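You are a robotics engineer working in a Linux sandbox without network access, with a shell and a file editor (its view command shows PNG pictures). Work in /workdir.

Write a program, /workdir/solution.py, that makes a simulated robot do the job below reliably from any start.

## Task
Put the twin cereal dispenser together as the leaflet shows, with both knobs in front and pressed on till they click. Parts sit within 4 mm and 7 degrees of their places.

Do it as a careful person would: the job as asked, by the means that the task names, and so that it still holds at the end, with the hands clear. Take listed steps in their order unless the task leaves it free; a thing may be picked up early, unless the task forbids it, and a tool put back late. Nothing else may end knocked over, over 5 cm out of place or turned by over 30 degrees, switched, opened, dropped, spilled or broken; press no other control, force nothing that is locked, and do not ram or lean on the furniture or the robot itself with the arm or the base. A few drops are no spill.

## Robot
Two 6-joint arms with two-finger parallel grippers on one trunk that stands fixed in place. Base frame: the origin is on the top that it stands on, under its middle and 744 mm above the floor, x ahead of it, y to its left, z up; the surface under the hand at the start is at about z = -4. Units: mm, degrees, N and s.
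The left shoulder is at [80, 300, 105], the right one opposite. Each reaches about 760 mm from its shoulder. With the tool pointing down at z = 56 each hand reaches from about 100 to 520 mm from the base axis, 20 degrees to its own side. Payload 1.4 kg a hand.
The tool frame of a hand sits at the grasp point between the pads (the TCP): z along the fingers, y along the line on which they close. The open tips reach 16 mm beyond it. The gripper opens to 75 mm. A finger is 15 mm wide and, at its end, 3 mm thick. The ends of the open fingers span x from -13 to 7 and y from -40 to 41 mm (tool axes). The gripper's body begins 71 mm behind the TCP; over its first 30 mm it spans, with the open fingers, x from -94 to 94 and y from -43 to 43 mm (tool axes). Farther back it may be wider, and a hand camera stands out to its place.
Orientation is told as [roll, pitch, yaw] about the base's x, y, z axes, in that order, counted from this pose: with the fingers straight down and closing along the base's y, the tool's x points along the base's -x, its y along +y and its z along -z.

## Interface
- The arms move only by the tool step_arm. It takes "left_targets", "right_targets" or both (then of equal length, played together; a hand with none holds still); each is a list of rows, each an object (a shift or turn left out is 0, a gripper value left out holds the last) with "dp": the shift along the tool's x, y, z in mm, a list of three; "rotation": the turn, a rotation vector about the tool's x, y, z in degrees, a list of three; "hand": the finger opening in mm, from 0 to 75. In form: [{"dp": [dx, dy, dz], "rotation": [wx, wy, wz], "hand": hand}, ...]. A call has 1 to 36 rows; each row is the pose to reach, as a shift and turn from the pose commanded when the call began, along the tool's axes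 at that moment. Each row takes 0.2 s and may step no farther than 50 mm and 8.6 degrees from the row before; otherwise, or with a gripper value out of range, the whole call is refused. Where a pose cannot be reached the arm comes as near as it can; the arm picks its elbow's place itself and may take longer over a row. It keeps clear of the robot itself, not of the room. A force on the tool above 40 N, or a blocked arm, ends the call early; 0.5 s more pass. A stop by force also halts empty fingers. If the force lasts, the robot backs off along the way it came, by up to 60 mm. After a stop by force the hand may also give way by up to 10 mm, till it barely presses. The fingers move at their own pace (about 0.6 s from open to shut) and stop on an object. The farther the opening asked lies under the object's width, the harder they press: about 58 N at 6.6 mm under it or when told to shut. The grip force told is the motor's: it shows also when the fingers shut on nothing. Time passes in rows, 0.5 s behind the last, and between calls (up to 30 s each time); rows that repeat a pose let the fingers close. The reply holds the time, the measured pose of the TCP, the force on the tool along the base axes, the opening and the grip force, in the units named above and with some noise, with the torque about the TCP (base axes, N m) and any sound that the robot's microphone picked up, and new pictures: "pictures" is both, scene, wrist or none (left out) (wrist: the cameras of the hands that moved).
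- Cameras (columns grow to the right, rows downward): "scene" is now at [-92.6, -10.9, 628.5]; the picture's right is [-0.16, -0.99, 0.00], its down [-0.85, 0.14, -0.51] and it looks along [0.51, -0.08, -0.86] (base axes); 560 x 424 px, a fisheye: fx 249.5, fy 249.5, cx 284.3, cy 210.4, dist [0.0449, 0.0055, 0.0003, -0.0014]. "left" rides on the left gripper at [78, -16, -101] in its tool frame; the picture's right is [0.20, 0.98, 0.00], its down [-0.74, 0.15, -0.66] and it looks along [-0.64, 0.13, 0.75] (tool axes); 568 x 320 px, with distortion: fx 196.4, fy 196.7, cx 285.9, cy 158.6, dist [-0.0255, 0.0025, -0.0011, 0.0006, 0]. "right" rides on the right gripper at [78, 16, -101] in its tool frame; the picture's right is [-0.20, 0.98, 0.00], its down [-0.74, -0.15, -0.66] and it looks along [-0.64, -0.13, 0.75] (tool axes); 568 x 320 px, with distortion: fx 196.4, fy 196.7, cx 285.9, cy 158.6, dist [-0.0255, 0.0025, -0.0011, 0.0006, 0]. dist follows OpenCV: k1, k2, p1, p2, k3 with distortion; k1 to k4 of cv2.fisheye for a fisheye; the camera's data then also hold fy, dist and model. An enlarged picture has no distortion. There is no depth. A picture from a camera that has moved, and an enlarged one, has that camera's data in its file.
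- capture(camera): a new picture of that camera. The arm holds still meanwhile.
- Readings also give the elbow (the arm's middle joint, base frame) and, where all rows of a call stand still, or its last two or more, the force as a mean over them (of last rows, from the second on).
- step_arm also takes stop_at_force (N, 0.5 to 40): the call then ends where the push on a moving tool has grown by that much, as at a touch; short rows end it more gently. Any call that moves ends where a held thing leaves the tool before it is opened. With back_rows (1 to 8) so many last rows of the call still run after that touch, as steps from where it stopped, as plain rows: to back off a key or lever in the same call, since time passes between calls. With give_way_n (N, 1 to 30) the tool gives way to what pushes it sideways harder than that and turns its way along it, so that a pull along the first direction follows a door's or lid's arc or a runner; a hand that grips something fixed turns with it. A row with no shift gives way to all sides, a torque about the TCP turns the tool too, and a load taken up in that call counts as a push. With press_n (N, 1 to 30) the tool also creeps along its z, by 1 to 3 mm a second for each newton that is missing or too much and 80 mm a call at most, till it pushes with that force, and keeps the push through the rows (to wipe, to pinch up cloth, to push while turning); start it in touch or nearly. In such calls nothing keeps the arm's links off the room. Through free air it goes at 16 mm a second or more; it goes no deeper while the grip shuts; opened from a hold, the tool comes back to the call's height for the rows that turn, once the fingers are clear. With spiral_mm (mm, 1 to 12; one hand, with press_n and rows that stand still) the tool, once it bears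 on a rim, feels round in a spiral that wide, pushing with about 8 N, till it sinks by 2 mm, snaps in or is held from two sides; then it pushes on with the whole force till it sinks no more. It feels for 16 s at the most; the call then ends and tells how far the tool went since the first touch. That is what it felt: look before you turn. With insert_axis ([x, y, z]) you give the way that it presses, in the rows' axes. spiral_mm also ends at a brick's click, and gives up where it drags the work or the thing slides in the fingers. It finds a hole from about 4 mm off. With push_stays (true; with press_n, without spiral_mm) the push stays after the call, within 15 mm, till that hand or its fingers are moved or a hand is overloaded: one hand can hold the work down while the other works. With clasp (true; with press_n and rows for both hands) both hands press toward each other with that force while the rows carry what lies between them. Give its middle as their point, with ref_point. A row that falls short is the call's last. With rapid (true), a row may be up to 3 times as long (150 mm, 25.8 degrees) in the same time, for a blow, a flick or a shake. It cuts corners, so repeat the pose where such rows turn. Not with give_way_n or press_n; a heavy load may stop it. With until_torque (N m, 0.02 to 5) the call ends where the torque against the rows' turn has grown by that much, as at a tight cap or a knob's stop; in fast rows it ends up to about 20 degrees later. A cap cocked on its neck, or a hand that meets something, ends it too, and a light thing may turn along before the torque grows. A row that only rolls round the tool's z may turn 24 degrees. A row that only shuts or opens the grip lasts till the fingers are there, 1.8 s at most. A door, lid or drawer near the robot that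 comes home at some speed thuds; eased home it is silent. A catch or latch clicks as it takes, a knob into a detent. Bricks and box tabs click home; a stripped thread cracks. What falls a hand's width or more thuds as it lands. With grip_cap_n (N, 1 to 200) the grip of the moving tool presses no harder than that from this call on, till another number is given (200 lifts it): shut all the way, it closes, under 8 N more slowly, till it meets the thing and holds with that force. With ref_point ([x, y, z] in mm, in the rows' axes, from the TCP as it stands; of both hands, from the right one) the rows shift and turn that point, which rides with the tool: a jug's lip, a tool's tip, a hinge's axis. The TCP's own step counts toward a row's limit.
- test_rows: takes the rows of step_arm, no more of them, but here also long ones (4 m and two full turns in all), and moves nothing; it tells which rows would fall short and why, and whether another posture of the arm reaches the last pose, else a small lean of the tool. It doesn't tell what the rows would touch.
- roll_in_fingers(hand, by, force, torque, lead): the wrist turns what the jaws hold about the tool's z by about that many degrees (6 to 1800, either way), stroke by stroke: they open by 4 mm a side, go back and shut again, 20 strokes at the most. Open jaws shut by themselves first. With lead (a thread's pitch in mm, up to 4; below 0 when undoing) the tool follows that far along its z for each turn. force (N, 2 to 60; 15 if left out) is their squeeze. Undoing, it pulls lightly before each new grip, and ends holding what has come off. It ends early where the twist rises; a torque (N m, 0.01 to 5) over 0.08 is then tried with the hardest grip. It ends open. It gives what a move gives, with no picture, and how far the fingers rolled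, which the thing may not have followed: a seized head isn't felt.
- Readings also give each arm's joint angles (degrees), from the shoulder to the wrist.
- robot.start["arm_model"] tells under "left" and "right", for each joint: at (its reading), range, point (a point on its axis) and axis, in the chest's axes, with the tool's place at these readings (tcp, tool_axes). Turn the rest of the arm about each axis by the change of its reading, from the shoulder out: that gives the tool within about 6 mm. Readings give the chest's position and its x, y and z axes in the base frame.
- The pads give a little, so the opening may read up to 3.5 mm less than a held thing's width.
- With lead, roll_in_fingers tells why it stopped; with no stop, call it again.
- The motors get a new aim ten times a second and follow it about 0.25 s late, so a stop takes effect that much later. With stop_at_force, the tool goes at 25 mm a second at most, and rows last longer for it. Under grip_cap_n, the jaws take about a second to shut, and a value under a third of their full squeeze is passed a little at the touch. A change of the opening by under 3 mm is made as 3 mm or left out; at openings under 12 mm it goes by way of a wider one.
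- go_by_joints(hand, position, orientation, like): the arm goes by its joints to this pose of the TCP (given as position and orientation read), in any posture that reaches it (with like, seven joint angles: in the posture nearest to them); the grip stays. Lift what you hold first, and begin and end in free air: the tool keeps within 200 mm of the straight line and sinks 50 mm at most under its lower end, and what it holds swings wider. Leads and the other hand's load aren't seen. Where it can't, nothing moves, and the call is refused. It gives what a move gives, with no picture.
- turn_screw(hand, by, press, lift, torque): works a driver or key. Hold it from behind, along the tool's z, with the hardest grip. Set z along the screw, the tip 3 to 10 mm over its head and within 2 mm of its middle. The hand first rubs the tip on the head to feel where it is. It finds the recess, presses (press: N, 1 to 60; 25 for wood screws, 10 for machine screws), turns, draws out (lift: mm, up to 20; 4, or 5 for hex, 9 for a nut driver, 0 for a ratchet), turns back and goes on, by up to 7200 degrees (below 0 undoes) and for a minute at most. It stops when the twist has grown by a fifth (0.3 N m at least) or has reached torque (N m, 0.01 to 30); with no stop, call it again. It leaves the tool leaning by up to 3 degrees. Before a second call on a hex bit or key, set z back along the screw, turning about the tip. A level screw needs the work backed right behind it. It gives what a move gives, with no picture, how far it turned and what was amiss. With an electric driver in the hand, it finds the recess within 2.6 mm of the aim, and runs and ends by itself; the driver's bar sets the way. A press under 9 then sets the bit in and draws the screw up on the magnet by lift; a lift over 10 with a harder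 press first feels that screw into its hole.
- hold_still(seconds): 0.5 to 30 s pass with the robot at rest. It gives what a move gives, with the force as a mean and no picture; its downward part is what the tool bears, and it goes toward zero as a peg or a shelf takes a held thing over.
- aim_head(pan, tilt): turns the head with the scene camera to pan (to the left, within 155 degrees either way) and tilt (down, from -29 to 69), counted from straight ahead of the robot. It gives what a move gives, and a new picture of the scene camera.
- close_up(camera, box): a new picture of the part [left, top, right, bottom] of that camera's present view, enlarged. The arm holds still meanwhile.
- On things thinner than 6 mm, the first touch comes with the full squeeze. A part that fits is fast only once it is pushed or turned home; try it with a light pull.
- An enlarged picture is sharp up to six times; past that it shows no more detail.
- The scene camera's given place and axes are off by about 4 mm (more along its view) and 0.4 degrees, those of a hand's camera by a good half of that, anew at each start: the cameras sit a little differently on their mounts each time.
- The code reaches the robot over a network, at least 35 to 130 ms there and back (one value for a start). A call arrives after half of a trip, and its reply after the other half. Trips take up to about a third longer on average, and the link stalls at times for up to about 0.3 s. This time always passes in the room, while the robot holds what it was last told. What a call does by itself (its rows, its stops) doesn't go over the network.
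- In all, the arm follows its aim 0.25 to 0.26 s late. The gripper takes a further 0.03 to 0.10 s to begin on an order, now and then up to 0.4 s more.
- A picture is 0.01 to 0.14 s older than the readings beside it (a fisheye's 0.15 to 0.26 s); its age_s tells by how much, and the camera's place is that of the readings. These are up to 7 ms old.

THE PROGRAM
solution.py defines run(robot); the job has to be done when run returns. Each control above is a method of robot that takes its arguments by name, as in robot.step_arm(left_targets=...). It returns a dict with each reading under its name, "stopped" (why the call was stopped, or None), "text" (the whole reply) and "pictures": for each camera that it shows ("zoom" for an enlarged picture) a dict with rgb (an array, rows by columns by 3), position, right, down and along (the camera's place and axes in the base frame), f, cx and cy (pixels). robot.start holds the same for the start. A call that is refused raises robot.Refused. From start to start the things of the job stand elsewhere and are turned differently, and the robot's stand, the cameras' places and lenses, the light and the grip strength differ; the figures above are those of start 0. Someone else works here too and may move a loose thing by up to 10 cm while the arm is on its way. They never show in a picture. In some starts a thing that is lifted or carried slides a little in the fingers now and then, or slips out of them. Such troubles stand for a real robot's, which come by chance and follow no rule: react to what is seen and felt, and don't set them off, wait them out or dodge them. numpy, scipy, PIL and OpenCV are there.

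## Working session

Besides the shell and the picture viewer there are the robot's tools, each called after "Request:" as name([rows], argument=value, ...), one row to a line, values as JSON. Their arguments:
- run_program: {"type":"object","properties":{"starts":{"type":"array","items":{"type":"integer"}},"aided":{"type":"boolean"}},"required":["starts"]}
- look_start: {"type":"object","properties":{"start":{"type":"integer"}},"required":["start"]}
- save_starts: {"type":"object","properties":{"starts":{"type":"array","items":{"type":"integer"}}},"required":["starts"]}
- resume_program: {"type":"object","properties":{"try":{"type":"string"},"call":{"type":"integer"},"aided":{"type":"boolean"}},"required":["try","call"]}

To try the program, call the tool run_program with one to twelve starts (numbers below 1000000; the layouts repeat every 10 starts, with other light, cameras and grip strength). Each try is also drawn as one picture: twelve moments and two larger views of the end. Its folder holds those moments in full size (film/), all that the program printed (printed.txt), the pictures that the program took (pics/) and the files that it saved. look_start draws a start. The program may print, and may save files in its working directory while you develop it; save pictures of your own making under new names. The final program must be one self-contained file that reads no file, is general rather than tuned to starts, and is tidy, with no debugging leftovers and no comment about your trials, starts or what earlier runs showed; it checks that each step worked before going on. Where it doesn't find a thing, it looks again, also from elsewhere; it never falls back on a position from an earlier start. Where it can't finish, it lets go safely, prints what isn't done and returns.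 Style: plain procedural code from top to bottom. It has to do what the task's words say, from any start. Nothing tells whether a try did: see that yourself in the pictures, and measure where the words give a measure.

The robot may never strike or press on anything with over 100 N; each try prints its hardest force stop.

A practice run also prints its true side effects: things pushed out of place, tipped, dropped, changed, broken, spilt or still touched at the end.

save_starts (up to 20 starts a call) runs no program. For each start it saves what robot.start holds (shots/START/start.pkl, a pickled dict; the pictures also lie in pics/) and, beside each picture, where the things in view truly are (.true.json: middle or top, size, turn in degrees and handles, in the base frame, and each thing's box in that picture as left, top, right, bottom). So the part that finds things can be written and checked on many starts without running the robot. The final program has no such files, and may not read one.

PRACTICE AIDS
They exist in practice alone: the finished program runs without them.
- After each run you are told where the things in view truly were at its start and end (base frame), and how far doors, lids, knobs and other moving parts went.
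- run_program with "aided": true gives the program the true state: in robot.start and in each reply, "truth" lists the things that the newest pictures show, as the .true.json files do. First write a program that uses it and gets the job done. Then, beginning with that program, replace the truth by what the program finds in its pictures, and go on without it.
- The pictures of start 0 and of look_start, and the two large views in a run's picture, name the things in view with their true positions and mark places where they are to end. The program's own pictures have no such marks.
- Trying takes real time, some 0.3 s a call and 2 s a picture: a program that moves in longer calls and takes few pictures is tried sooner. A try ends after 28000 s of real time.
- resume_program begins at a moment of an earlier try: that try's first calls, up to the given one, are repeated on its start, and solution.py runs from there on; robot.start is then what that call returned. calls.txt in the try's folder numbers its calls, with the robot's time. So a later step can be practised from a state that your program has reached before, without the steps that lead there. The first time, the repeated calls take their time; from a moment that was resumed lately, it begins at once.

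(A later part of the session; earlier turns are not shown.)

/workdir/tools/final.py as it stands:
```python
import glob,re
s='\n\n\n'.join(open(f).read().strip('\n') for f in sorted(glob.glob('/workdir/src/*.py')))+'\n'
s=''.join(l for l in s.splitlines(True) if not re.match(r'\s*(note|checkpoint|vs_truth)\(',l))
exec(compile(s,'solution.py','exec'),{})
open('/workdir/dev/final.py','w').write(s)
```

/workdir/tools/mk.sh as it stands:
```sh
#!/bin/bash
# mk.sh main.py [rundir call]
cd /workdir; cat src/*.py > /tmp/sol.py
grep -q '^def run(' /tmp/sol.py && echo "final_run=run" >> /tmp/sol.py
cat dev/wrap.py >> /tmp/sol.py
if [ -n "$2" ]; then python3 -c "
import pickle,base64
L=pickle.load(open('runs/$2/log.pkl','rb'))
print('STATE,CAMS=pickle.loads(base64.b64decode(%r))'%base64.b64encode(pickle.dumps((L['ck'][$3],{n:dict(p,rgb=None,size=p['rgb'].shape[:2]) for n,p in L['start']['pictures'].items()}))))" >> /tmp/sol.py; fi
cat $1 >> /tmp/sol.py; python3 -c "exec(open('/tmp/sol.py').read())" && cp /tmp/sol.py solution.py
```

```bash
cd /workdir && sed -n '1420,$p' dev/final.py; cat dev/wrap.py dev/m0.py
```

```text
            print(f'Looking again: {setback}.')
    raise Failure('the stand could not be made out')


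def look_at_part(job, arm, thing, from_afar):
    """Measures a loose part from the hand; a poor fit will do only once the head has found it there twice."""
    views = [take_view(job, arm['side'], extent(thing, 14))]
    if from_afar and 'dist' not in views[0]:
        views.append(take_view(job, arm['side']))
    confirmed = any(norm(middle(thing) - point) < 6 for point in job['doubtful'])
    enough = (0.7 if confirmed else 1) * WELL_SEEN[thing['kind']]
    if not measure(job, views, [(thing, on_table(thing['T'], 3, 5))], enough=enough):
        raise Setback(f"a {thing['kind']} is not where it was")


def has_hold_of(arm, thing):
    return max(thing['width'] - 5, 1.2) < arm['gap'] < thing['width'] + 3


def grip(job, arm, thing, grasp):
    """Takes the open fingers round the part, looking on the way, and shuts them."""
    for start, end in ((STAND_OFF, 25), (25, 0), (12, 0), (12, 0)):
        look_at_part(job, arm, thing, start == STAND_OFF)
        tool = where(thing) @ grasp
        if norm(offset(tool, arm['hand']['T'])[:3]) < 2:
            break
        glide(job, arm, backed_off(tool, start), backed_off(tool, end), 3 if end else 1.3)
    set_gap(job, arm, 0)
    if not has_hold_of(arm, thing):
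        raise Setback(f"the fingers did not get hold of the {thing['kind']}")
    arm['load'] = thing
    thing.update(parent=arm['hand'], T=inv(moved(grasp, offset(tool, arm['hand']['T']) * [1, 0, 1, 0, 1, 0])))


def look_at_load(job, arm):
    thing = arm['load']
    view = take_view(job, arm['side'], extent(thing, 10))
    if not any(measure(job, [view], [(thing, doubt * np.array(HELD[thing['kind']]))]) for doubt in (1, 2.5)):
        raise Setback(f"the {thing['kind']} is not to be seen in the hand")


def draw_back(job, arm, distance):
    """Lifts the held part, or draws it to the front if it is a knob up at its shaft."""
    T = where(arm['load'])
    way = -T[:3, 0] if arm['load']['kind'] == 'knob' and T[2, 3] > SHELVES[1] + 21 else np.eye(3)[2]
    move_to(job, arm, pose(distance * way) @ arm['hand']['T'])


def pick(job, plan):
    """Goes to a part, grips and lifts it, and sees how it lies in the hand."""
    arm, thing = plan['arm'], plan['thing']
    grasp, width, _ = (column[plan['grasp']] for column in GRASPS[thing['kind']])
    thing.update(T=plan['origin'], grasp=plan['grasp'], width=width)
    travel(job, arm, plan['postures'][1], width + 17)
    try:
        grip(job, arm, thing, grasp)
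    except Setback:
        if not arm['adrift']:
            distrust(job, thing)
        set_gap(job, arm, width + 17)
        move_to(job, arm, backed_off(arm['hand']['T'], 30))
        raise
    draw_back(job, arm, LIFT)
    look_at_load(job, arm)


def cameras_on(job, arm, seat):
    """Brings a free hand's camera to bear on a seat, if it can; gives the cameras that look at it."""
    watching = any(watch(job, arm, where(seat)[:3, 3], (240, far), (0, 35)) for far in (360, 480))
    return ['scene', arm['side']] if watching else ['scene']


def views_of_seat(job, thing, seat, cameras):
    mouth = apply(off_seat(thing['kind'], seat, SEAT_DEPTH[thing['kind']]), box(*[(-55, 55)] * 3))
    return [take_view(job, name, np.vstack([mouth, extent(thing, 6)])) for name in cameras]


def holders_of(seat):
    return [(holder, SEATED[holder['kind']]) for holder in lineage(seat['parent'])]


def look_at_seat(job, thing, seat, cameras):
    """Measures a held part and what it is to sit on; gives how it lies to its seat, whose roll follows a round part."""
    views, spread = views_of_seat(job, thing, seat, cameras), np.array(HELD[thing['kind']])
    if not any(measure(job, views, [(thing, doubt * spread)] + holders_of(seat)) for doubt in (1, 2.5)):
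        raise Setback(f"the {thing['kind']} is not to be seen at its seat")
    if not any(likeness(job, view, holder) > RECOGNISED for holder in lineage(seat['parent']) for view in views):
        raise Setback('the dispenser is not where it was')
    if thing['kind'] in ROUND:
        seat['T'] = seat['T'] @ pose(turn=[offset(where(seat), where(thing))[3], 0, 0])
    return offset(where(seat), where(thing))


def check_seat(job, thing, seat, cameras):
    """Takes a part that was let go as seated, unless the pictures show it askew or not at all."""
    kind, views, fits = thing['kind'], views_of_seat(job, thing, seat, cameras), []
    thing.update(T=seat['T'], parent=seat['parent'])
    measure(job, views, holders_of(seat)[::-1] + [(thing, SEATED[kind])])
    for change in [np.zeros(6), *job['dice'].normal([0, 0, 4, 0, 0, 0], 4.5, (5, 6))]:
        thing['T'] = moved(seat['T'], change)
        for spread in ([4] * 6, [2] * 6) if fits else (SEATED[kind],):
            found, _ = fit(views, [thing], [(thing, spread)], everything(job), 60)
        fits.append((found[0] - (0.06 if fits else 0), offset(seat['T'], thing['T'])))
    share, miss = max(fits, key=lambda result: result[0])
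    in_place = share > SEEN and norm(miss[:3]) < 4 and norm(miss[4 if kind in ROUND else 3:]) < 3.5
    if not ('snap' in job['heard'] if kind == 'knob' else in_place):
        thing.update(T=moved(where(seat), miss), parent=None)
        raise Setback(f'the {kind} does not sit in its place')
    thing['T'] = moved(seat['T'], miss * ([1, 0, 0, 1, 0, 0] if kind in ROUND else [1, 1, 0, 0, 0, 1]))


def line_up(job, arm, thing, seat, aside, cameras):
    """Brings the held part just before its seat, and so far aside, till the pictures show it there."""
    kind = thing['kind']
    for attempt in range(10):
        distance = SEAT_DEPTH[kind] + (4 if attempt else 11)
        start, goal = (off_seat(kind, seat, d) @ pose(aside) @ inv(thing['T']) for d in (distance + 9, distance))
        glide(job, arm, start, goal, 0.5 if attempt else 2)
        look_at_seat(job, thing, seat, cameras)
        miss = offset(off_seat(kind, seat, SEAT_DEPTH[kind] + 4) @ pose(aside), where(thing))
        sideways = np.delete(miss[:3], 0 if kind == 'knob' else 2)
        if max(norm(sideways) / 0.7, norm(miss[:3]) / 2.2, norm(miss[3:]) / 1.2) < max(1, attempt / 3):
            return
    raise Setback(f'the {kind} cannot be lined up')


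def let_go(job, arm, holder):
    thing, arm['load'] = arm['load'], None
    attach(thing, holder)
    play(job, arm, [arm['angles'] + arm['sag']])
    set_gap(job, arm, thing['width'] + 12)
    move_to(job, arm, backed_off(arm['hand']['T'], STAND_OFF, 0.2 if holder else 1.5))


def press_on(job, arm, knob):
    """Pushes the knob ever harder, and downwards too so that the stand stays put; tells whether it clicked."""
    rest, start = arm['angles'] + arm['sag'], where(knob)[:3, 3]
    for force in range(6, 35, 2):
        if 'snap' in job['heard'] or norm(where(knob)[:3, 3] - start) > 15 or norm(arm['force']) > 35:
            break
        push = job['stand']['T'][:3, :3] @ [force, 0, -min(0.9 * force, 18)]
        play(job, arm, [rest + lead_for_force(arm, start, push)] * 3)
    play(job, arm, steps(arm['command'], rest, 1))
    return 'snap' in job['heard']


def insert(job, arm, thing, seat, cameras):
    """Lines the part up and puts it in; where it does not go in, tries again a little aside."""
    kind = thing['kind']
    axis = 0 if kind == 'knob' else 2
    for nudge in NUDGES:
        line_up(job, arm, thing, seat, np.insert(nudge, axis, 0) + [0, 0, 0.6], cameras)
        job['heard'] = ''
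        go_on(job, arm, (where(seat) - off_seat(kind, seat, SEAT_DEPTH[kind] + 9))[:3, 3])
        short = abs(look_at_seat(job, thing, seat, cameras)[axis])
        if press_on(job, arm, thing) if kind == 'knob' and short < 11 else short < 3.8:
            return
        draw_back(job, arm, SEAT_DEPTH[kind] + 15 - short)
    raise Setback(f'the {kind} does not go in')


def place(job, plan):
    """Carries the held part to its seat and puts it in, with the other hand's camera looking on."""
    arm, thing, seat = plan['arm'], plan['thing'], plan['seat']
    kind = thing['kind']
    travel(job, arm, joints_for(arm['side'], off_seat(kind, seat, SEAT_DEPTH[kind] + 22) @ inv(thing['T'])))
    cameras = [arm['side']] + cameras_on(job, job['arms'][OTHER[arm['side']]], seat)
    look_at_seat(job, thing, seat, cameras)
    insert(job, arm, thing, seat, cameras)
    let_go(job, arm, seat['parent'])
    check_seat(job, thing, seat, cameras)


def put_down(job, arm, spot):
    thing = arm['load']
    travel(job, arm, joints_for(arm['side'], pose([0, 0, LIFT]) @ spot @ inv(thing['T'])))
    measure(job, [take_view(job, arm['side'])], [(thing, HELD[thing['kind']])])
    glide(job, arm, *(pose([0, 0, height]) @ spot @ inv(thing['T']) for height in (25, 10)), 2)
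    go_on(job, arm, [0, 0, -15])
    let_go(job, arm, None)
    thing['T'] = spot


def install(job, kind):
    """Takes one more part of this kind a step nearer to its seat."""
    for _ in range(3):
        take_stock(job, kind)
        if loose_parts(job, kind):
            break
        job['doubtful'] = []
    else:
        raise Failure(f'no loose {kind} is to be found')
    seat = free_seats(job, kind)[0]
    side = apply(inv(job['stand']['T']), where(seat)[:3, 3])[1]
    thing = max(loose_parts(job, kind), key=lambda thing: side * thing['T'][1, 3])
    correct_walls(job, thing)
    plan = plan_next_move(job, thing, seat)
    if plan is None:
        distrust(job, thing)
        raise Setback(f'a {kind} lies so that no hand can take it')
    job['tried'].append(plan['postures'][0])
    pick(job, plan)
    if plan['seat']['parent']:
        place(job, plan)
    else:
        put_down(job, plan['arm'], plan['seat']['T'])


def free_hand(job, arm):
    """Puts down what the hand still holds; if that has slipped out, draws the hand away from it."""
    thing = arm['load']
    if thing is None:
        return
    if has_hold_of(arm, thing):
        if clearance(job, arm, arm['posture'], arm['gap'])[0] < 3:
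            draw_back(job, arm, SEAT_DEPTH[thing['kind']] + 10)
        check_stand(job)
        put_down(job, arm, spot_for_load(job, arm))
        forget(job, thing)
        return
    arm['load'], away = None, backed_off(arm['hand']['T'], 30)
    attach(thing, None)
    job['dropped'].append(thing['kind'])
    seats = [seat for seat in free_seats(job, thing['kind']) if norm(offset(where(seat), thing['T'])[:2]) < 25]
    if not seats:
        forget(job, thing)
    if clearance(job, arm, joints_for(arm['side'], away), 12, thing)[0] > 10:
        set_gap(job, arm, arm['gap'] + 12)
        move_to(job, arm, away)
    for seat in seats:
        park_both(job)
        check_seat(job, thing, seat, cameras_on(job, arm, seat))


def assemble(job, kind):
    """Seats both parts of a kind, beginning anew after a setback."""
    job['tried'] = []
    for _ in range(18):
        try:
            for arm in job['arms'].values():
                free_hand(job, arm)
            if free_seats(job, kind):
                install(job, kind)
        except (Setback, job['robot'].Refused) as setback:
            print(f'Trying again: {setback}.')
            call(job, 'hold_still', seconds=2)
        if not free_seats(job, kind):
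            return
    raise Failure(f'a {kind} could not be seated')


def run(robot):
    job = make_job(robot)
    to_do = list(SEATS)
    try:
        get_ready(job)
        while to_do:
            assemble(job, to_do[0])
            to_do.pop(0)
    except (Failure, Setback, robot.Refused) as trouble:
        print(f"Not done: the {'s, '.join(to_do)}s, as {trouble}.")
    for step, arm in itertools.product((free_hand, park), job['arms'].values()):
        try:
            step(job, arm)
        except (Setback, robot.Refused) as trouble:
            print(f"The {arm['side']} hand is not clear: {trouble}.")

# ======== DEV
def wrapped(a,p=360.): return (a+p/2)%p-p/2
import pickle,time,traceback,base64,os
np.set_printoptions(precision=2,suppress=True,linewidth=200)
DEV=dict(n=0,t=0,log=[],notes=[],fits=[],ck={},truth=None)
def note(*a):
    DEV['notes'].append('%d %.0fs '%(DEV['n'],DEV['t'])+' '.join('%.2f'%x if isinstance(x,float) else str(x) for x in a))
_call=call
def call(job,control,**k):
    DEV['n']+=1;r=_call(job,control,**k);DEV['t']=r.get('time',DEV['t']);DEV['job']=job
    for p in r.get('pictures',{}).values(): p['n']=DEV['n']
    DEV['log'].append((DEV['n'],control,k,{a:b for a,b in r.items() if a!='pictures'},{h:dict(command=a['command'],angles=a['angles'],sag=a['sag'].copy(),errors=a['errors'].copy()) for h,a in job['arms'].items()}))
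    extra={a:b for a,b in r.items() if 'sound' in a or 'heard' in a}
    if r['stopped'] or extra: note('REPLY',control,r['stopped'],extra)
    return r
def snap(job):
    ev=everything(job);ix=lambda f:next((i for i,g in enumerate(ev) if g is f),None)
    return dict(things=[{**{k:v for k,v in t.items() if k not in('shape','view','parent','seat')},'parent':ix(t['parent'])} for t in job['things']],
        arms={h:{k:(ix(v) if k=='load' else np.copy(v) if isinstance(v,np.ndarray) else v) for k,v in a.items() if k not in('hand','fingers','links')} for h,a in job['arms'].items()},
        cams={n:v['camera']['T'] for n,v in job['cameras'].items()},fix=[(f['T'],f['shape']['bodies']) for f in job['fixtures']])
def restore(job,s):
    job['things']=[dict(t,shape=SHAPES[t['kind']]) for t in s['things']];ev=everything(job)
    for t in job['things']: t['parent']=None if t['parent'] is None else ev[t['parent']]
    job['stand']=next((t for t in job['things'] if t['kind']=='stand'),job['stand'])
    for h,a in job['arms'].items():
        a.update({k:np.copy(v) if isinstance(v,np.ndarray) else v for k,v in s['arms'][h].items()});a['load']=None if a['load'] is None else ev[a['load']];place_arm(a)
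    for n,T in s['cams'].items(): job['cameras'][n]['camera']['T']=T
    job['fixtures']=[make_frame(T,None,make_shape(b,200)) for T,b in s['fix']]
def checkpoint(job,name): DEV['ck'][DEV['n']]=snap(job);note('CHECKPOINT',name)
def packview(job,v):
    return dict({k:v[k] for k in('f','fy','cx','cy','dist','model','n') if k in v},cam=next(n for n,c in job['cameras'].items() if c['camera'] is v['camera']),jpg=cv2.imencode('.jpg',np.asarray(v['rgb']),[1,96])[1])
_measure=measure
def measure(job,views,subjects,*a,**k):
    s0=snap(job);H={h:x['hand']['T'] for h,x in job['arms'].items()};T0=subjects[0][0]['T']
    ok=_measure(job,views,subjects,*a,**k)
    DEV['fits'].append(dict(n=DEV['n'],views=[packview(job,v) for v in views],before=s0,after=snap(job),subjects=[(next((i for i,t in enumerate(job['things']) if t is f),None),sp) for f,sp in subjects],ok=ok))
    note('  measure',subjects[0][0]['kind'],ok,float(DEV['found'][0]),'d',offset(T0,subjects[0][0]['T']).round(1),*[(h[0]+str(offset(H[h],x['hand']['T']).round(1))) for h,x in job['arms'].items() if x['hand']['T'] is not H[h]])
    return ok
_fit=fit
def fit(views,frames,free,*a,**k):
    T0=free[0][0]['T'];r=_fit(views,frames,free,*a,**k);DEV['found']=r[0]
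    if free[0][0]['shape'] is None: note('  camfit',r[0],offset(T0,free[0][0]['T']))
    return r
_best_fit=best_fit
def best_fit(job,view,thing,*a):
    r=_best_fit(job,view,thing,*a)
    if view.get('n')==DEV['n']: note('  best_fit',thing['kind'],float(r),thing['T'][:3,3].round(),round(bearing(thing['T'][:,0])),thing['T'][2,:3].round())
    return r
_glide=glide
def glide(job,arm,start,goal,tol):
    n=DEV['n'];_glide(job,arm,start,goal,tol);note('  glide',DEV['n']-n,(arm['hand']['T']-goal)[:3,3],'sag',arm['sag'])
_set_gap=set_gap
def set_gap(job,arm,gap,*a,**k):
    _set_gap(job,arm,gap,*a,**k);note('  gap',gap,arm['gap'])
def vs_truth(job):
    for t in job['robot'].start.get('truth',[])[:11]:
        n=t['name'].split()[-1];G=pose(t['centre'][:2]+[RESTS[n][0][2,3]],[0,0,t['yaw']+90])@pose([9.4 if n=='wheel' else 0,0,0])
        e=min((offset(G,where(x)) for x in job['things'] if x['kind']==n),key=lambda e:norm(e[:3]),default=None)
        if e is None or norm(e[:3])>14 or abs(wrapped(e[5],period(n,RESTS[n][0])))>6: note('WRONG',n,t['centre'],e)
def run(robot):
    t0=time.time()
    try: dev_run(robot)
    except Exception: note('EXC',traceback.format_exc()[-900:])
    finally:
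        note('real %.0f cpu %.0f'%(time.time()-t0,time.process_time()))
        open('notes.txt','w').write('\n'.join(DEV['notes'])+'\n')
        pickle.dump(dict(start=DEV.get('start',robot.start),**{k:DEV[k] for k in('log','fits','ck')}),open('log.pkl','wb'))
        print('\n'.join(l for l in DEV['notes'] if any(w in l for w in('EXC','WRONG')))[-700:])
import types
def resume(robot):
    st=robot.start;robot_=types.SimpleNamespace(start=dict(st,pictures={n:dict(p,rgb=np.zeros(p['size']+(3,),np.uint8)) for n,p in CAMS.items()}))
    DEV['start']=robot_.start;job=make_job(robot_);job['robot']=robot;restore(job,STATE);take_readings(job,st);return job
def dev_run(robot): final_run(robot)
```

```bash
cd /workdir && tools/mk.sh dev/m0.py && wc -l solution.py && df -h /workdir | tail -1
```

```text
1766 solution.py
/dev/vda        252G  8.4G   73G  11% /
```

Request:
run_program(starts=[220,221,222,223,224,225,226,227,228,249])

```text
start 220: the program ran to its end; ended at 1019 s after 709 calls; force stops 0; side effects: none; picture: runs/025_start220/film.png
truly, at the start (base frame, mm): dispenser stand middle [381.0, 75.0, 49.0], turned -99.0 degrees; dispenser chute middle [241.0, 307.0, 23.0], turned -138.0 degrees; paddle wheel middle [259.0, 401.0, 13.0], turned -76.0 degrees; cereal hopper middle [442.0, 312.0, 67.0], turned -94.0 degrees; hopper lid middle [459.0, 490.0, 9.0], turned -101.0 degrees; dispenser chute middle [140.0, 16.0, 23.0], turned -61.0 degrees; paddle wheel middle [222.0, -106.0, 13.0], turned -116.0 degrees; cereal hopper middle [389.0, -148.0, 67.0], turned -110.0 degrees; hopper lid middle [394.0, -343.0, 9.0], turned -85.0 degrees; dispenser knob middle [306.0, 492.0, 9.0], turned -114.0 degrees; dispenser knob middle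 [233.0, -220.0, 9.0], turned -130.0 degrees; oatmeal box middle [639.0, -340.0, 77.0], turned -102.0 degrees; oatmeal box middle [609.0, -487.0, 77.0], turned -102.0 degrees; cereal dispenser leaflet middle [694.0, 391.0, 125.0], turned -100.0 degrees
truly, at the end (base frame, mm): dispenser stand middle [382.0, 75.0, 49.0], turned -99.0 degrees; dispenser chute middle [384.0, 140.0, 118.0], turned -99.0 degrees; paddle wheel middle [378.0, 141.0, 132.0], turned -99.0 degrees; cereal hopper middle [385.0, 140.0, 216.0], turned -98.0 degrees; hopper lid middle [384.0, 140.0, 301.0], turned -98.0 degrees; dispenser chute middle [365.0, 13.0, 118.0], turned -99.0 degrees; paddle wheel middle [359.0, 15.0, 132.0], turned -99.0 degrees; cereal hopper middle [365.0, 14.0, 216.0], turned -99.0 degrees; hopper lid middle [365.0, 14.0, 301.0], turned -99.0 degrees; dispenser knob middle [339.0, 147.0, 132.0], turned -99.0 degrees; dispenser knob middle [319.0, 21.0, 132.0], turned -99.0 degrees

start 221: the program ran to its end; ended at 972 s after 792 calls; force stops 0; side effects: none; picture: runs/025_start221/film.png
truly, at the start (base frame, mm): dispenser stand middle [370.0, 101.0, 47.0], turned -86.0 degrees; dispenser chute middle [172.0, 202.0, 21.0], turned -105.0 degrees; paddle wheel middle [248.0, 323.0, 11.0], turned -106.0 degrees; cereal hopper middle [398.0, 322.0, 65.0], turned -88.0 degrees; hopper lid middle [380.0, 520.0, 7.0], turned -95.0 degrees; dispenser chute middle [226.0, -50.0, 21.0], turned -79.0 degrees; paddle wheel middle [269.0, -184.0, 11.0], turned -116.0 degrees; cereal hopper middle [451.0, -122.0, 65.0], turned -84.0 degrees; hopper lid middle [517.0, -274.0, 7.0], turned -57.0 degrees; dispenser knob middle [128.0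, 442.0, 7.0], turned -88.0 degrees; dispenser knob middle [393.0, -330.0, 7.0], turned -89.0 degrees; cereal dispenser leaflet middle [634.0, 403.0, 123.0], turned -87.0 degrees; oatmeal box middle [733.0, -233.0, 75.0], turned -88.0 degrees; oatmeal box middle [739.0, -383.0, 75.0], turned -88.0 degrees
truly, at the end (base frame, mm): dispenser stand middle [370.0, 101.0, 47.0], turned -86.0 degrees; dispenser chute middle [359.0, 165.0, 116.0], turned -86.0 degrees; paddle wheel middle [353.0, 164.0, 130.0], turned -87.0 degrees; cereal hopper middle [360.0, 165.0, 214.0], turned -86.0 degrees; hopper lid middle [360.0, 166.0, 299.0], turned -86.0 degrees; dispenser chute middle [367.0, 37.0, 116.0], turned -86.0 degrees; paddle wheel middle [361.0, 37.0, 130.0], turned -86.0 degrees; cereal hopper middle [368.0, 37.0, 214.0], turned -86.0 degrees; hopper lid middle [368.0, 38.0, 299.0], turned -86.0 degrees; dispenser knob middle [313.0, 162.0, 130.0], turned -87.0 degrees; dispenser knob middle [321.0, 34.0, 130.0], turned -86.0 degrees

start 222: the program ran to its end; ended at 1070 s after 818 calls; force stops 0; side effects: none; picture: runs/025_start222/film.png
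truly, at the start (base frame, mm): dispenser stand middle [383.0, 61.0, 53.0], turned -96.0 degrees; dispenser chute middle [233.0, 219.0, 28.0], turned -79.0 degrees; paddle wheel middle [359.0, 329.0, 18.0], turned -69.0 degrees; cereal hopper middle [528.0, 256.0, 72.0], turned -116.0 degrees; hopper lid middle [548.0, 442.0, 13.0], turned -130.0 degrees; dispenser chute middle [189.0, -77.0, 28.0], turned -110.0 degrees; paddle wheel middle [154.0, -149.0, 18.0], turned -103.0 degrees; cereal hopper middle [363.0, -174.0, 72.0], turned -116.0 degrees; hopper lid middle [314.0, -322.0, 13.0], turned -101.0 degrees; dispenser knob middle [350.0, 422.0, 13.0], turned -102.0 degrees; dispenser knob middle [114.0, -204.0, 13.0], turned -94.0 degrees; oatmeal box middle [637.0, -375.0, 82.0], turned -105.0 degrees; oatmeal box middle [598.0, -520.0, 82.0], turned -105.0 degrees; cereal dispenser leaflet middle [741.0, 307.0, 129.0], turned -102.0 degrees
truly, at the end (base frame, mm): dispenser stand middle [383.0, 61.0, 53.0], turned -96.0 degrees; dispenser chute middle [383.0, 126.0, 123.0], turned -96.0 degrees; paddle wheel middle [377.0, 127.0, 137.0], turned -97.0 degrees; cereal hopper middle [383.0, 126.0, 221.0], turned -96.0 degrees; hopper lid middle [383.0, 126.0, 305.0], turned -96.0 degrees; dispenser chute middle [369.0, -1.0, 123.0], turned -96.0 degrees; paddle wheel middle [363.0, 0.0, 137.0], turned -96.0 degrees; cereal hopper middle [370.0, -1.0, 221.0], turned -96.0 degrees; hopper lid middle [369.0, -2.0, 305.0], turned -96.0 degrees; dispenser knob middle [337.0, 131.0, 137.0], turned -97.0 degrees; dispenser knob middle [323.0, 4.0, 137.0], turned -96.0 degrees

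start 223: the program ran to its end; ended at 1078 s after 725 calls; force stops 0; side effects: none; picture: runs/025_start223/film.png
truly, at the start (base frame, mm): dispenser stand middle [412.0, 86.0, 54.0], turned -93.0 degrees; dispenser chute middle [219.0, 258.0, 28.0], turned -70.0 degrees; paddle wheel middle [206.0, 374.0, 18.0], turned -62.0 degrees; cereal hopper middle [428.0, 330.0, 72.0], turned -82.0 degrees; hopper lid middle [411.0, 514.0, 14.0], turned -100.0 degrees; dispenser chute middle [185.0, -42.0, 28.0], turned -92.0 degrees; paddle wheel middle [247.0, -131.0, 18.0], turned -61.0 degrees; cereal hopper middle [390.0, -141.0, 72.0], turned -97.0 degrees; hopper lid middle [440.0, -295.0, 14.0], turned -115.0 degrees; dispenser knob middle [315.0, 370.0, 14.0], turned -84.0 degrees; dispenser knob middle [319.0, -311.0, 14.0], turned -67.0 degrees; oatmeal box middle [704.0, -270.0, 82.0], turned -91.0 degrees; oatmeal box middle [702.0, -420.0, 82.0], turned -91.0 degrees; cereal dispenser leaflet middle [657.0, 467.0, 130.0], turned -94.0 degrees
truly, at the end (base frame, mm): dispenser stand middle [412.0, 86.0, 54.0], turned -93.0 degrees; dispenser chute middle [408.0, 151.0, 123.0], turned -93.0 degrees; paddle wheel middle [402.0, 152.0, 137.0], turned -93.0 degrees; cereal hopper middle [408.0, 151.0, 221.0], turned -93.0 degrees; hopper lid middle [409.0, 151.0, 306.0], turned -93.0 degrees; dispenser chute middle [402.0, 23.0, 123.0], turned -93.0 degrees; paddle wheel middle [396.0, 23.0, 137.0], turned -92.0 degrees; cereal hopper middle [403.0, 23.0, 221.0], turned -93.0 degrees; hopper lid middle [403.0, 24.0, 306.0], turned -93.0 degrees; dispenser knob middle [362.0, 154.0, 137.0], turned -93.0 degrees; dispenser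 knob middle [356.0, 25.0, 137.0], turned -92.0 degrees

start 224: the program ran to its end; ended at 3458 s after 7779 calls; force stops 0; side effects: none; picture: runs/025_start224/film.png
truly, at the start (base frame, mm): dispenser stand middle [438.0, 32.0, 52.0], turned -91.0 degrees; dispenser chute middle [211.0, 148.0, 26.0], turned -128.0 degrees; paddle wheel middle [272.0, 330.0, 16.0], turned -118.0 degrees; cereal hopper middle [457.0, 271.0, 70.0], turned -114.0 degrees; hopper lid middle [463.0, 454.0, 12.0], turned -111.0 degrees; dispenser chute middle [222.0, -148.0, 26.0], turned -91.0 degrees; paddle wheel middle [314.0, -182.0, 16.0], turned -109.0 degrees; cereal hopper middle [494.0, -212.0, 70.0], turned -109.0 degrees; hopper lid middle [328.0, -330.0, 12.0], turned -102.0 degrees; dispenser knob middle [314.0, 418.0, 12.0], turned -123.0 degrees; dispenser knob middle [203.0, -323.0, 12.0], turned -82.0 degrees; oatmeal box middle [646.0, -375.0, 80.0], turned -102.0 degrees; oatmeal box middle [616.0, -522.0, 80.0], turned -102.0 degrees; cereal dispenser leaflet middle [678.0, 383.0, 128.0], turned -104.0 degrees
truly, at the end (base frame, mm): dispenser stand middle [438.0, 32.0, 52.0], turned -91.0 degrees; dispenser chute middle [432.0, 97.0, 121.0], turned -91.0 degrees; paddle wheel middle [426.0, 98.0, 135.0], turned -91.0 degrees; cereal hopper middle [430.0, -32.0, 219.0], turned -90.0 degrees; hopper lid middle [463.0, 454.0, 12.0], turned -111.0 degrees; dispenser chute middle [430.0, -31.0, 121.0], turned -90.0 degrees; paddle wheel middle [424.0, -32.0, 135.0], turned -90.0 degrees; cereal hopper middle [552.0, -417.0, 50.0], turned -6.0 degrees; hopper lid middle [328.0, -330.0, 12.0], turned -102.0 degrees; dispenser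 knob middle [386.0, 98.0, 135.0], turned -91.0 degrees; dispenser knob middle [384.0, -32.0, 135.0], turned -90.0 degrees
Trying again: the right arm stopped: stopped in row 10 (right hand): the held thing left the tool; the commanded pose is now the measured one.
Trying again: a hopper is not where it was.
Trying again: a hopper is not where it was.
Trying again: a hopper is not where it was.
Trying again: a hopper is not where it was.
Trying again: a hopper lies so that no hand can take it.
Trying again: a hopper is not where it was.
Trying again: a hopper is not where it was.
Trying again: a hopper is not where it was.
Trying again: a hopper is not where it was.
Trying again: a hopper is not where it was.
Trying again: a hopper lies so that no hand can take it.
Trying again: a hopper is not where it was.
Trying again: a hopper is not where it was.
Trying again: a hopper lies so that no hand can take it.
Trying again: a hopper is not where it was.
Trying again: a hopper is not where it was.
Not done: the hoppers, lids, as a hopper could not be seated.

start 225: the program ran to its end; ended at 1108 s after 899 calls; force stops 0; side effects: none; picture: runs/025_start225/film.png
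truly, at the start (base frame, mm): dispenser stand middle [399.0, 96.0, 56.0], turned -77.0 degrees; dispenser chute middle [170.0, 224.0, 30.0], turned -108.0 degrees; paddle wheel middle [203.0, 334.0, 20.0], turned -88.0 degrees; cereal hopper middle [390.0, 318.0, 74.0], turned -73.0 degrees; hopper lid middle [359.0, 466.0, 16.0], turned -59.0 degrees; dispenser chute middle [246.0, -1.0, 30.0], turned -104.0 degrees; paddle wheel middle [243.0, -167.0, 20.0], turned -64.0 degrees; cereal hopper middle [450.0, -134.0, 74.0], turned -77.0 degrees; hopper lid middle [529.0, -263.0, 16.0], turned -74.0 degrees; dispenser knob middle [182.0, 461.0, 16.0], turned -92.0 degrees; dispenser knob middle [265.0, -244.0, 16.0], turned -79.0 degrees; cereal dispenser leaflet middle [580.0, 472.0, 132.0], turned -77.0 degrees; oatmeal box middle [763.0, -218.0, 84.0], turned -81.0 degrees; oatmeal box middle [787.0, -366.0, 84.0], turned -81.0 degrees
truly, at the end (base frame, mm): dispenser stand middle [399.0, 96.0, 56.0], turned -77.0 degrees; dispenser chute middle [377.0, 157.0, 125.0], turned -78.0 degrees; paddle wheel middle [371.0, 156.0, 139.0], turned -79.0 degrees; cereal hopper middle [377.0, 157.0, 223.0], turned -78.0 degrees; hopper lid middle [378.0, 157.0, 308.0], turned -78.0 degrees; dispenser chute middle [406.0, 32.0, 125.0], turned -75.0 degrees; paddle wheel middle [400.0, 31.0, 139.0], turned -75.0 degrees; cereal hopper middle [407.0, 33.0, 223.0], turned -75.0 degrees; hopper lid middle [408.0, 33.0, 308.0], turned -76.0 degrees; dispenser knob middle [331.0, 148.0, 139.0], turned -79.0 degrees; dispenser knob middle [362.0, 20.0, 139.0], turned -75.0 degrees
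Trying again: a chute is not where it was.

start 226: the program ran to its end; ended at 966 s after 669 calls; force stops 0; side effects: none; picture: runs/025_start226/film.png
truly, at the start (base frame, mm): dispenser stand middle [410.0, 60.0, 52.0], turned -103.0 degrees; dispenser chute middle [289.0, 212.0, 27.0], turned -133.0 degrees; paddle wheel middle [229.0, 370.0, 16.0], turned -110.0 degrees; cereal hopper middle [465.0, 280.0, 71.0], turned -95.0 degrees; hopper lid middle [524.0, 464.0, 12.0], turned -108.0 degrees; dispenser chute middle [186.0, -85.0, 27.0], turned -55.0 degrees; paddle wheel middle [281.0, -162.0, 16.0], turned -124.0 degrees; cereal hopper middle [430.0, -169.0, 71.0], turned -110.0 degrees; hopper lid middle [339.0, -338.0, 12.0], turned -78.0 degrees; dispenser knob middle [381.0, 493.0, 12.0], turned -105.0 degrees; dispenser knob middle [173.0, -264.0, 12.0], turned -98.0 degrees; oatmeal box middle [668.0, -346.0, 81.0], turned -101.0 degrees; oatmeal box middle [639.0, -493.0, 81.0], turned -101.0 degrees; cereal dispenser leaflet middle [700.0, 330.0, 128.0], turned -103.0 degrees
truly, at the end (base frame, mm): dispenser stand middle [410.0, 60.0, 52.0], turned -103.0 degrees; dispenser chute middle [417.0, 124.0, 122.0], turned -103.0 degrees; paddle wheel middle [411.0, 125.0, 136.0], turned -104.0 degrees; cereal hopper middle [418.0, 125.0, 220.0], turned -103.0 degrees; hopper lid middle [418.0, 125.0, 304.0], turned -103.0 degrees; dispenser chute middle [388.0, 0.0, 122.0], turned -103.0 degrees; paddle wheel middle [382.0, 2.0, 136.0], turned -103.0 degrees; cereal hopper middle [388.0, 0.0, 220.0], turned -104.0 degrees; hopper lid middle [388.0, 1.0, 304.0], turned -104.0 degrees; dispenser knob middle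 [372.0, 135.0, 136.0], turned -104.0 degrees; dispenser knob middle [343.0, 11.0, 136.0], turned -103.0 degrees

start 227: the program ran to its end; ended at 1217 s after 817 calls; force stops 0; side effects: none; picture: runs/025_start227/film.png
truly, at the start (base frame, mm): dispenser stand middle [382.0, 61.0, 48.0], turned -104.0 degrees; dispenser chute middle [201.0, 240.0, 22.0], turned -132.0 degrees; paddle wheel middle [318.0, 347.0, 12.0], turned -98.0 degrees; cereal hopper middle [446.0, 271.0, 66.0], turned -103.0 degrees; hopper lid middle [475.0, 455.0, 8.0], turned -111.0 degrees; dispenser chute middle [230.0, -123.0, 22.0], turned -50.0 degrees; paddle wheel middle [211.0, -215.0, 12.0], turned -84.0 degrees; cereal hopper middle [430.0, -174.0, 66.0], turned -109.0 degrees; hopper lid middle [394.0, -357.0, 8.0], turned -122.0 degrees; dispenser knob middle [368.0, 426.0, 8.0], turned -92.0 degrees; dispenser knob middle [224.0, -306.0, 8.0], turned -125.0 degrees; oatmeal box middle [666.0, -344.0, 76.0], turned -99.0 degrees; oatmeal box middle [643.0, -492.0, 76.0], turned -99.0 degrees
truly, at the end (base frame, mm): dispenser stand middle [382.0, 61.0, 48.0], turned -104.0 degrees; dispenser chute middle [391.0, 126.0, 117.0], turned -104.0 degrees; paddle wheel middle [385.0, 127.0, 131.0], turned -104.0 degrees; cereal hopper middle [391.0, 126.0, 215.0], turned -103.0 degrees; hopper lid middle [392.0, 126.0, 300.0], turned -103.0 degrees; dispenser chute middle [360.0, 1.0, 117.0], turned -104.0 degrees; paddle wheel middle [353.0, 3.0, 131.0], turned -103.0 degrees; cereal hopper middle [360.0, 2.0, 215.0], turned -104.0 degrees; hopper lid middle [360.0, 2.0, 300.0], turned -104.0 degrees; dispenser knob middle [346.0,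 137.0, 131.0], turned -104.0 degrees; dispenser knob middle [315.0, 12.0, 131.0], turned -103.0 degrees

start 228: the program ran to its end; ended at 2744 s after 1528 calls; force stops 0; side effects: none; picture: runs/025_start228/film.png
truly, at the start (base frame, mm): dispenser stand middle [380.0, 36.0, 47.0], turned -100.0 degrees; dispenser chute middle [357.0, 251.0, 22.0], turned -123.0 degrees; paddle wheel middle [225.0, 333.0, 11.0], turned -94.0 degrees; cereal hopper middle [497.0, 258.0, 66.0], turned -111.0 degrees; hopper lid middle [533.0, 425.0, 7.0], turned -94.0 degrees; dispenser chute middle [323.0, -166.0, 22.0], turned -121.0 degrees; paddle wheel middle [138.0, -113.0, 11.0], turned -115.0 degrees; cereal hopper middle [463.0, -211.0, 66.0], turned -108.0 degrees; hopper lid middle [286.0, -360.0, 7.0], turned -132.0 degrees; dispenser knob middle [425.0, 466.0, 7.0], turned -68.0 degrees; dispenser knob middle [233.0, -224.0, 7.0], turned -77.0 degrees; oatmeal box middle [623.0, -393.0, 76.0], turned -105.0 degrees; oatmeal box middle [584.0, -538.0, 76.0], turned -105.0 degrees
truly, at the end (base frame, mm): dispenser stand middle [525.0, 36.0, 47.0], turned -34.0 degrees; dispenser chute middle [468.0, 64.0, 117.0], turned -34.0 degrees; paddle wheel middle [464.0, 57.0, 130.0], turned -34.0 degrees; cereal hopper middle [497.0, 258.0, 66.0], turned -111.0 degrees; hopper lid middle [533.0, 425.0, 7.0], turned -94.0 degrees; dispenser chute middle [574.0, -7.0, 117.0], turned -35.0 degrees; paddle wheel middle [579.0, 0.0, 130.0], turned 144.0 degrees; cereal hopper middle [468.0, -208.0, 66.0], turned -119.0 degrees; hopper lid middle [286.0, -360.0, 7.0], turned -132.0 degrees; dispenser knob middle [441.0, 23.0, 130.0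], turned -34.0 degrees; dispenser knob middle [231.0, 177.0, 7.0], turned -29.0 degrees
Trying again: the dispenser is not where it was.
Trying again: the dispenser is not where it was.
Trying again: the dispenser is not where it was.
Trying again: the dispenser is not where it was.
Trying again: the knob is not to be seen at its seat.
Trying again: the dispenser is not where it was.
Trying again: a knob lies so that no hand can take it.
Trying again: a knob lies so that no hand can take it.
Trying again: a knob lies so that no hand can take it.
Trying again: a knob lies so that no hand can take it.
Trying again: a knob lies so that no hand can take it.
Trying again: a knob lies so that no hand can take it.
Trying again: a knob lies so that no hand can take it.
Trying again: a knob lies so that no hand can take it.
Trying again: a knob lies so that no hand can take it.
Trying again: a knob lies so that no hand can take it.
Not done: the knobs, hoppers, lids, as a knob could not be seated.

start 249: the program ran to its end; ended at 1078 s after 1114 calls; force stops 0; side effects: none; picture: runs/025_start249/film.png
truly, at the start (base frame, mm): dispenser stand middle [391.0, 188.0, 47.0], turned -86.0 degrees; dispenser chute middle [161.0, 310.0, 22.0], turned -84.0 degrees; paddle wheel middle [223.0, 415.0, 11.0], turned -69.0 degrees; cereal hopper middle [381.0, 415.0, 66.0], turned -68.0 degrees; hopper lid middle [364.0, 608.0, 7.0], turned -128.0 degrees; dispenser chute middle [127.0, 39.0, 22.0], turned -61.0 degrees; paddle wheel middle [192.0, -97.0, 11.0], turned -89.0 degrees; cereal hopper middle [387.0, -34.0, 66.0], turned -85.0 degrees; hopper lid middle [365.0, -169.0, 7.0], turned -91.0 degrees; dispenser knob middle [188.0, 527.0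, 7.0], turned -56.0 degrees; dispenser knob middle [266.0, -185.0, 7.0], turned -67.0 degrees; oatmeal box middle [694.0, -302.0, 76.0], turned -87.0 degrees; oatmeal box middle [685.0, -152.0, 76.0], turned -87.0 degrees; cereal dispenser leaflet middle [589.0, 461.0, 123.0], turned -81.0 degrees
truly, at the end (base frame, mm): dispenser stand middle [391.0, 188.0, 47.0], turned -86.0 degrees; dispenser chute middle [379.0, 252.0, 117.0], turned -86.0 degrees; paddle wheel middle [373.0, 252.0, 131.0], turned -86.0 degrees; cereal hopper middle [380.0, 252.0, 215.0], turned -86.0 degrees; hopper lid middle [379.0, 252.0, 299.0], turned -86.0 degrees; dispenser chute middle [388.0, 123.0, 117.0], turned -86.0 degrees; paddle wheel middle [381.0, 122.0, 131.0], turned -86.0 degrees; cereal hopper middle [388.0, 124.0, 215.0], turned -86.0 degrees; hopper lid middle [388.0, 124.0, 299.0], turned -86.0 degrees; dispenser knob middle [333.0, 249.0, 131.0], turned -86.0 degrees; dispenser knob middle [341.0, 120.0, 131.0], turned -86.0 degrees
Trying again: the right arm stopped: out of reach.
Trying again: the left arm stopped: stopped in row 5 (left hand): the held thing left the tool; the commanded pose is now the measured one.
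```

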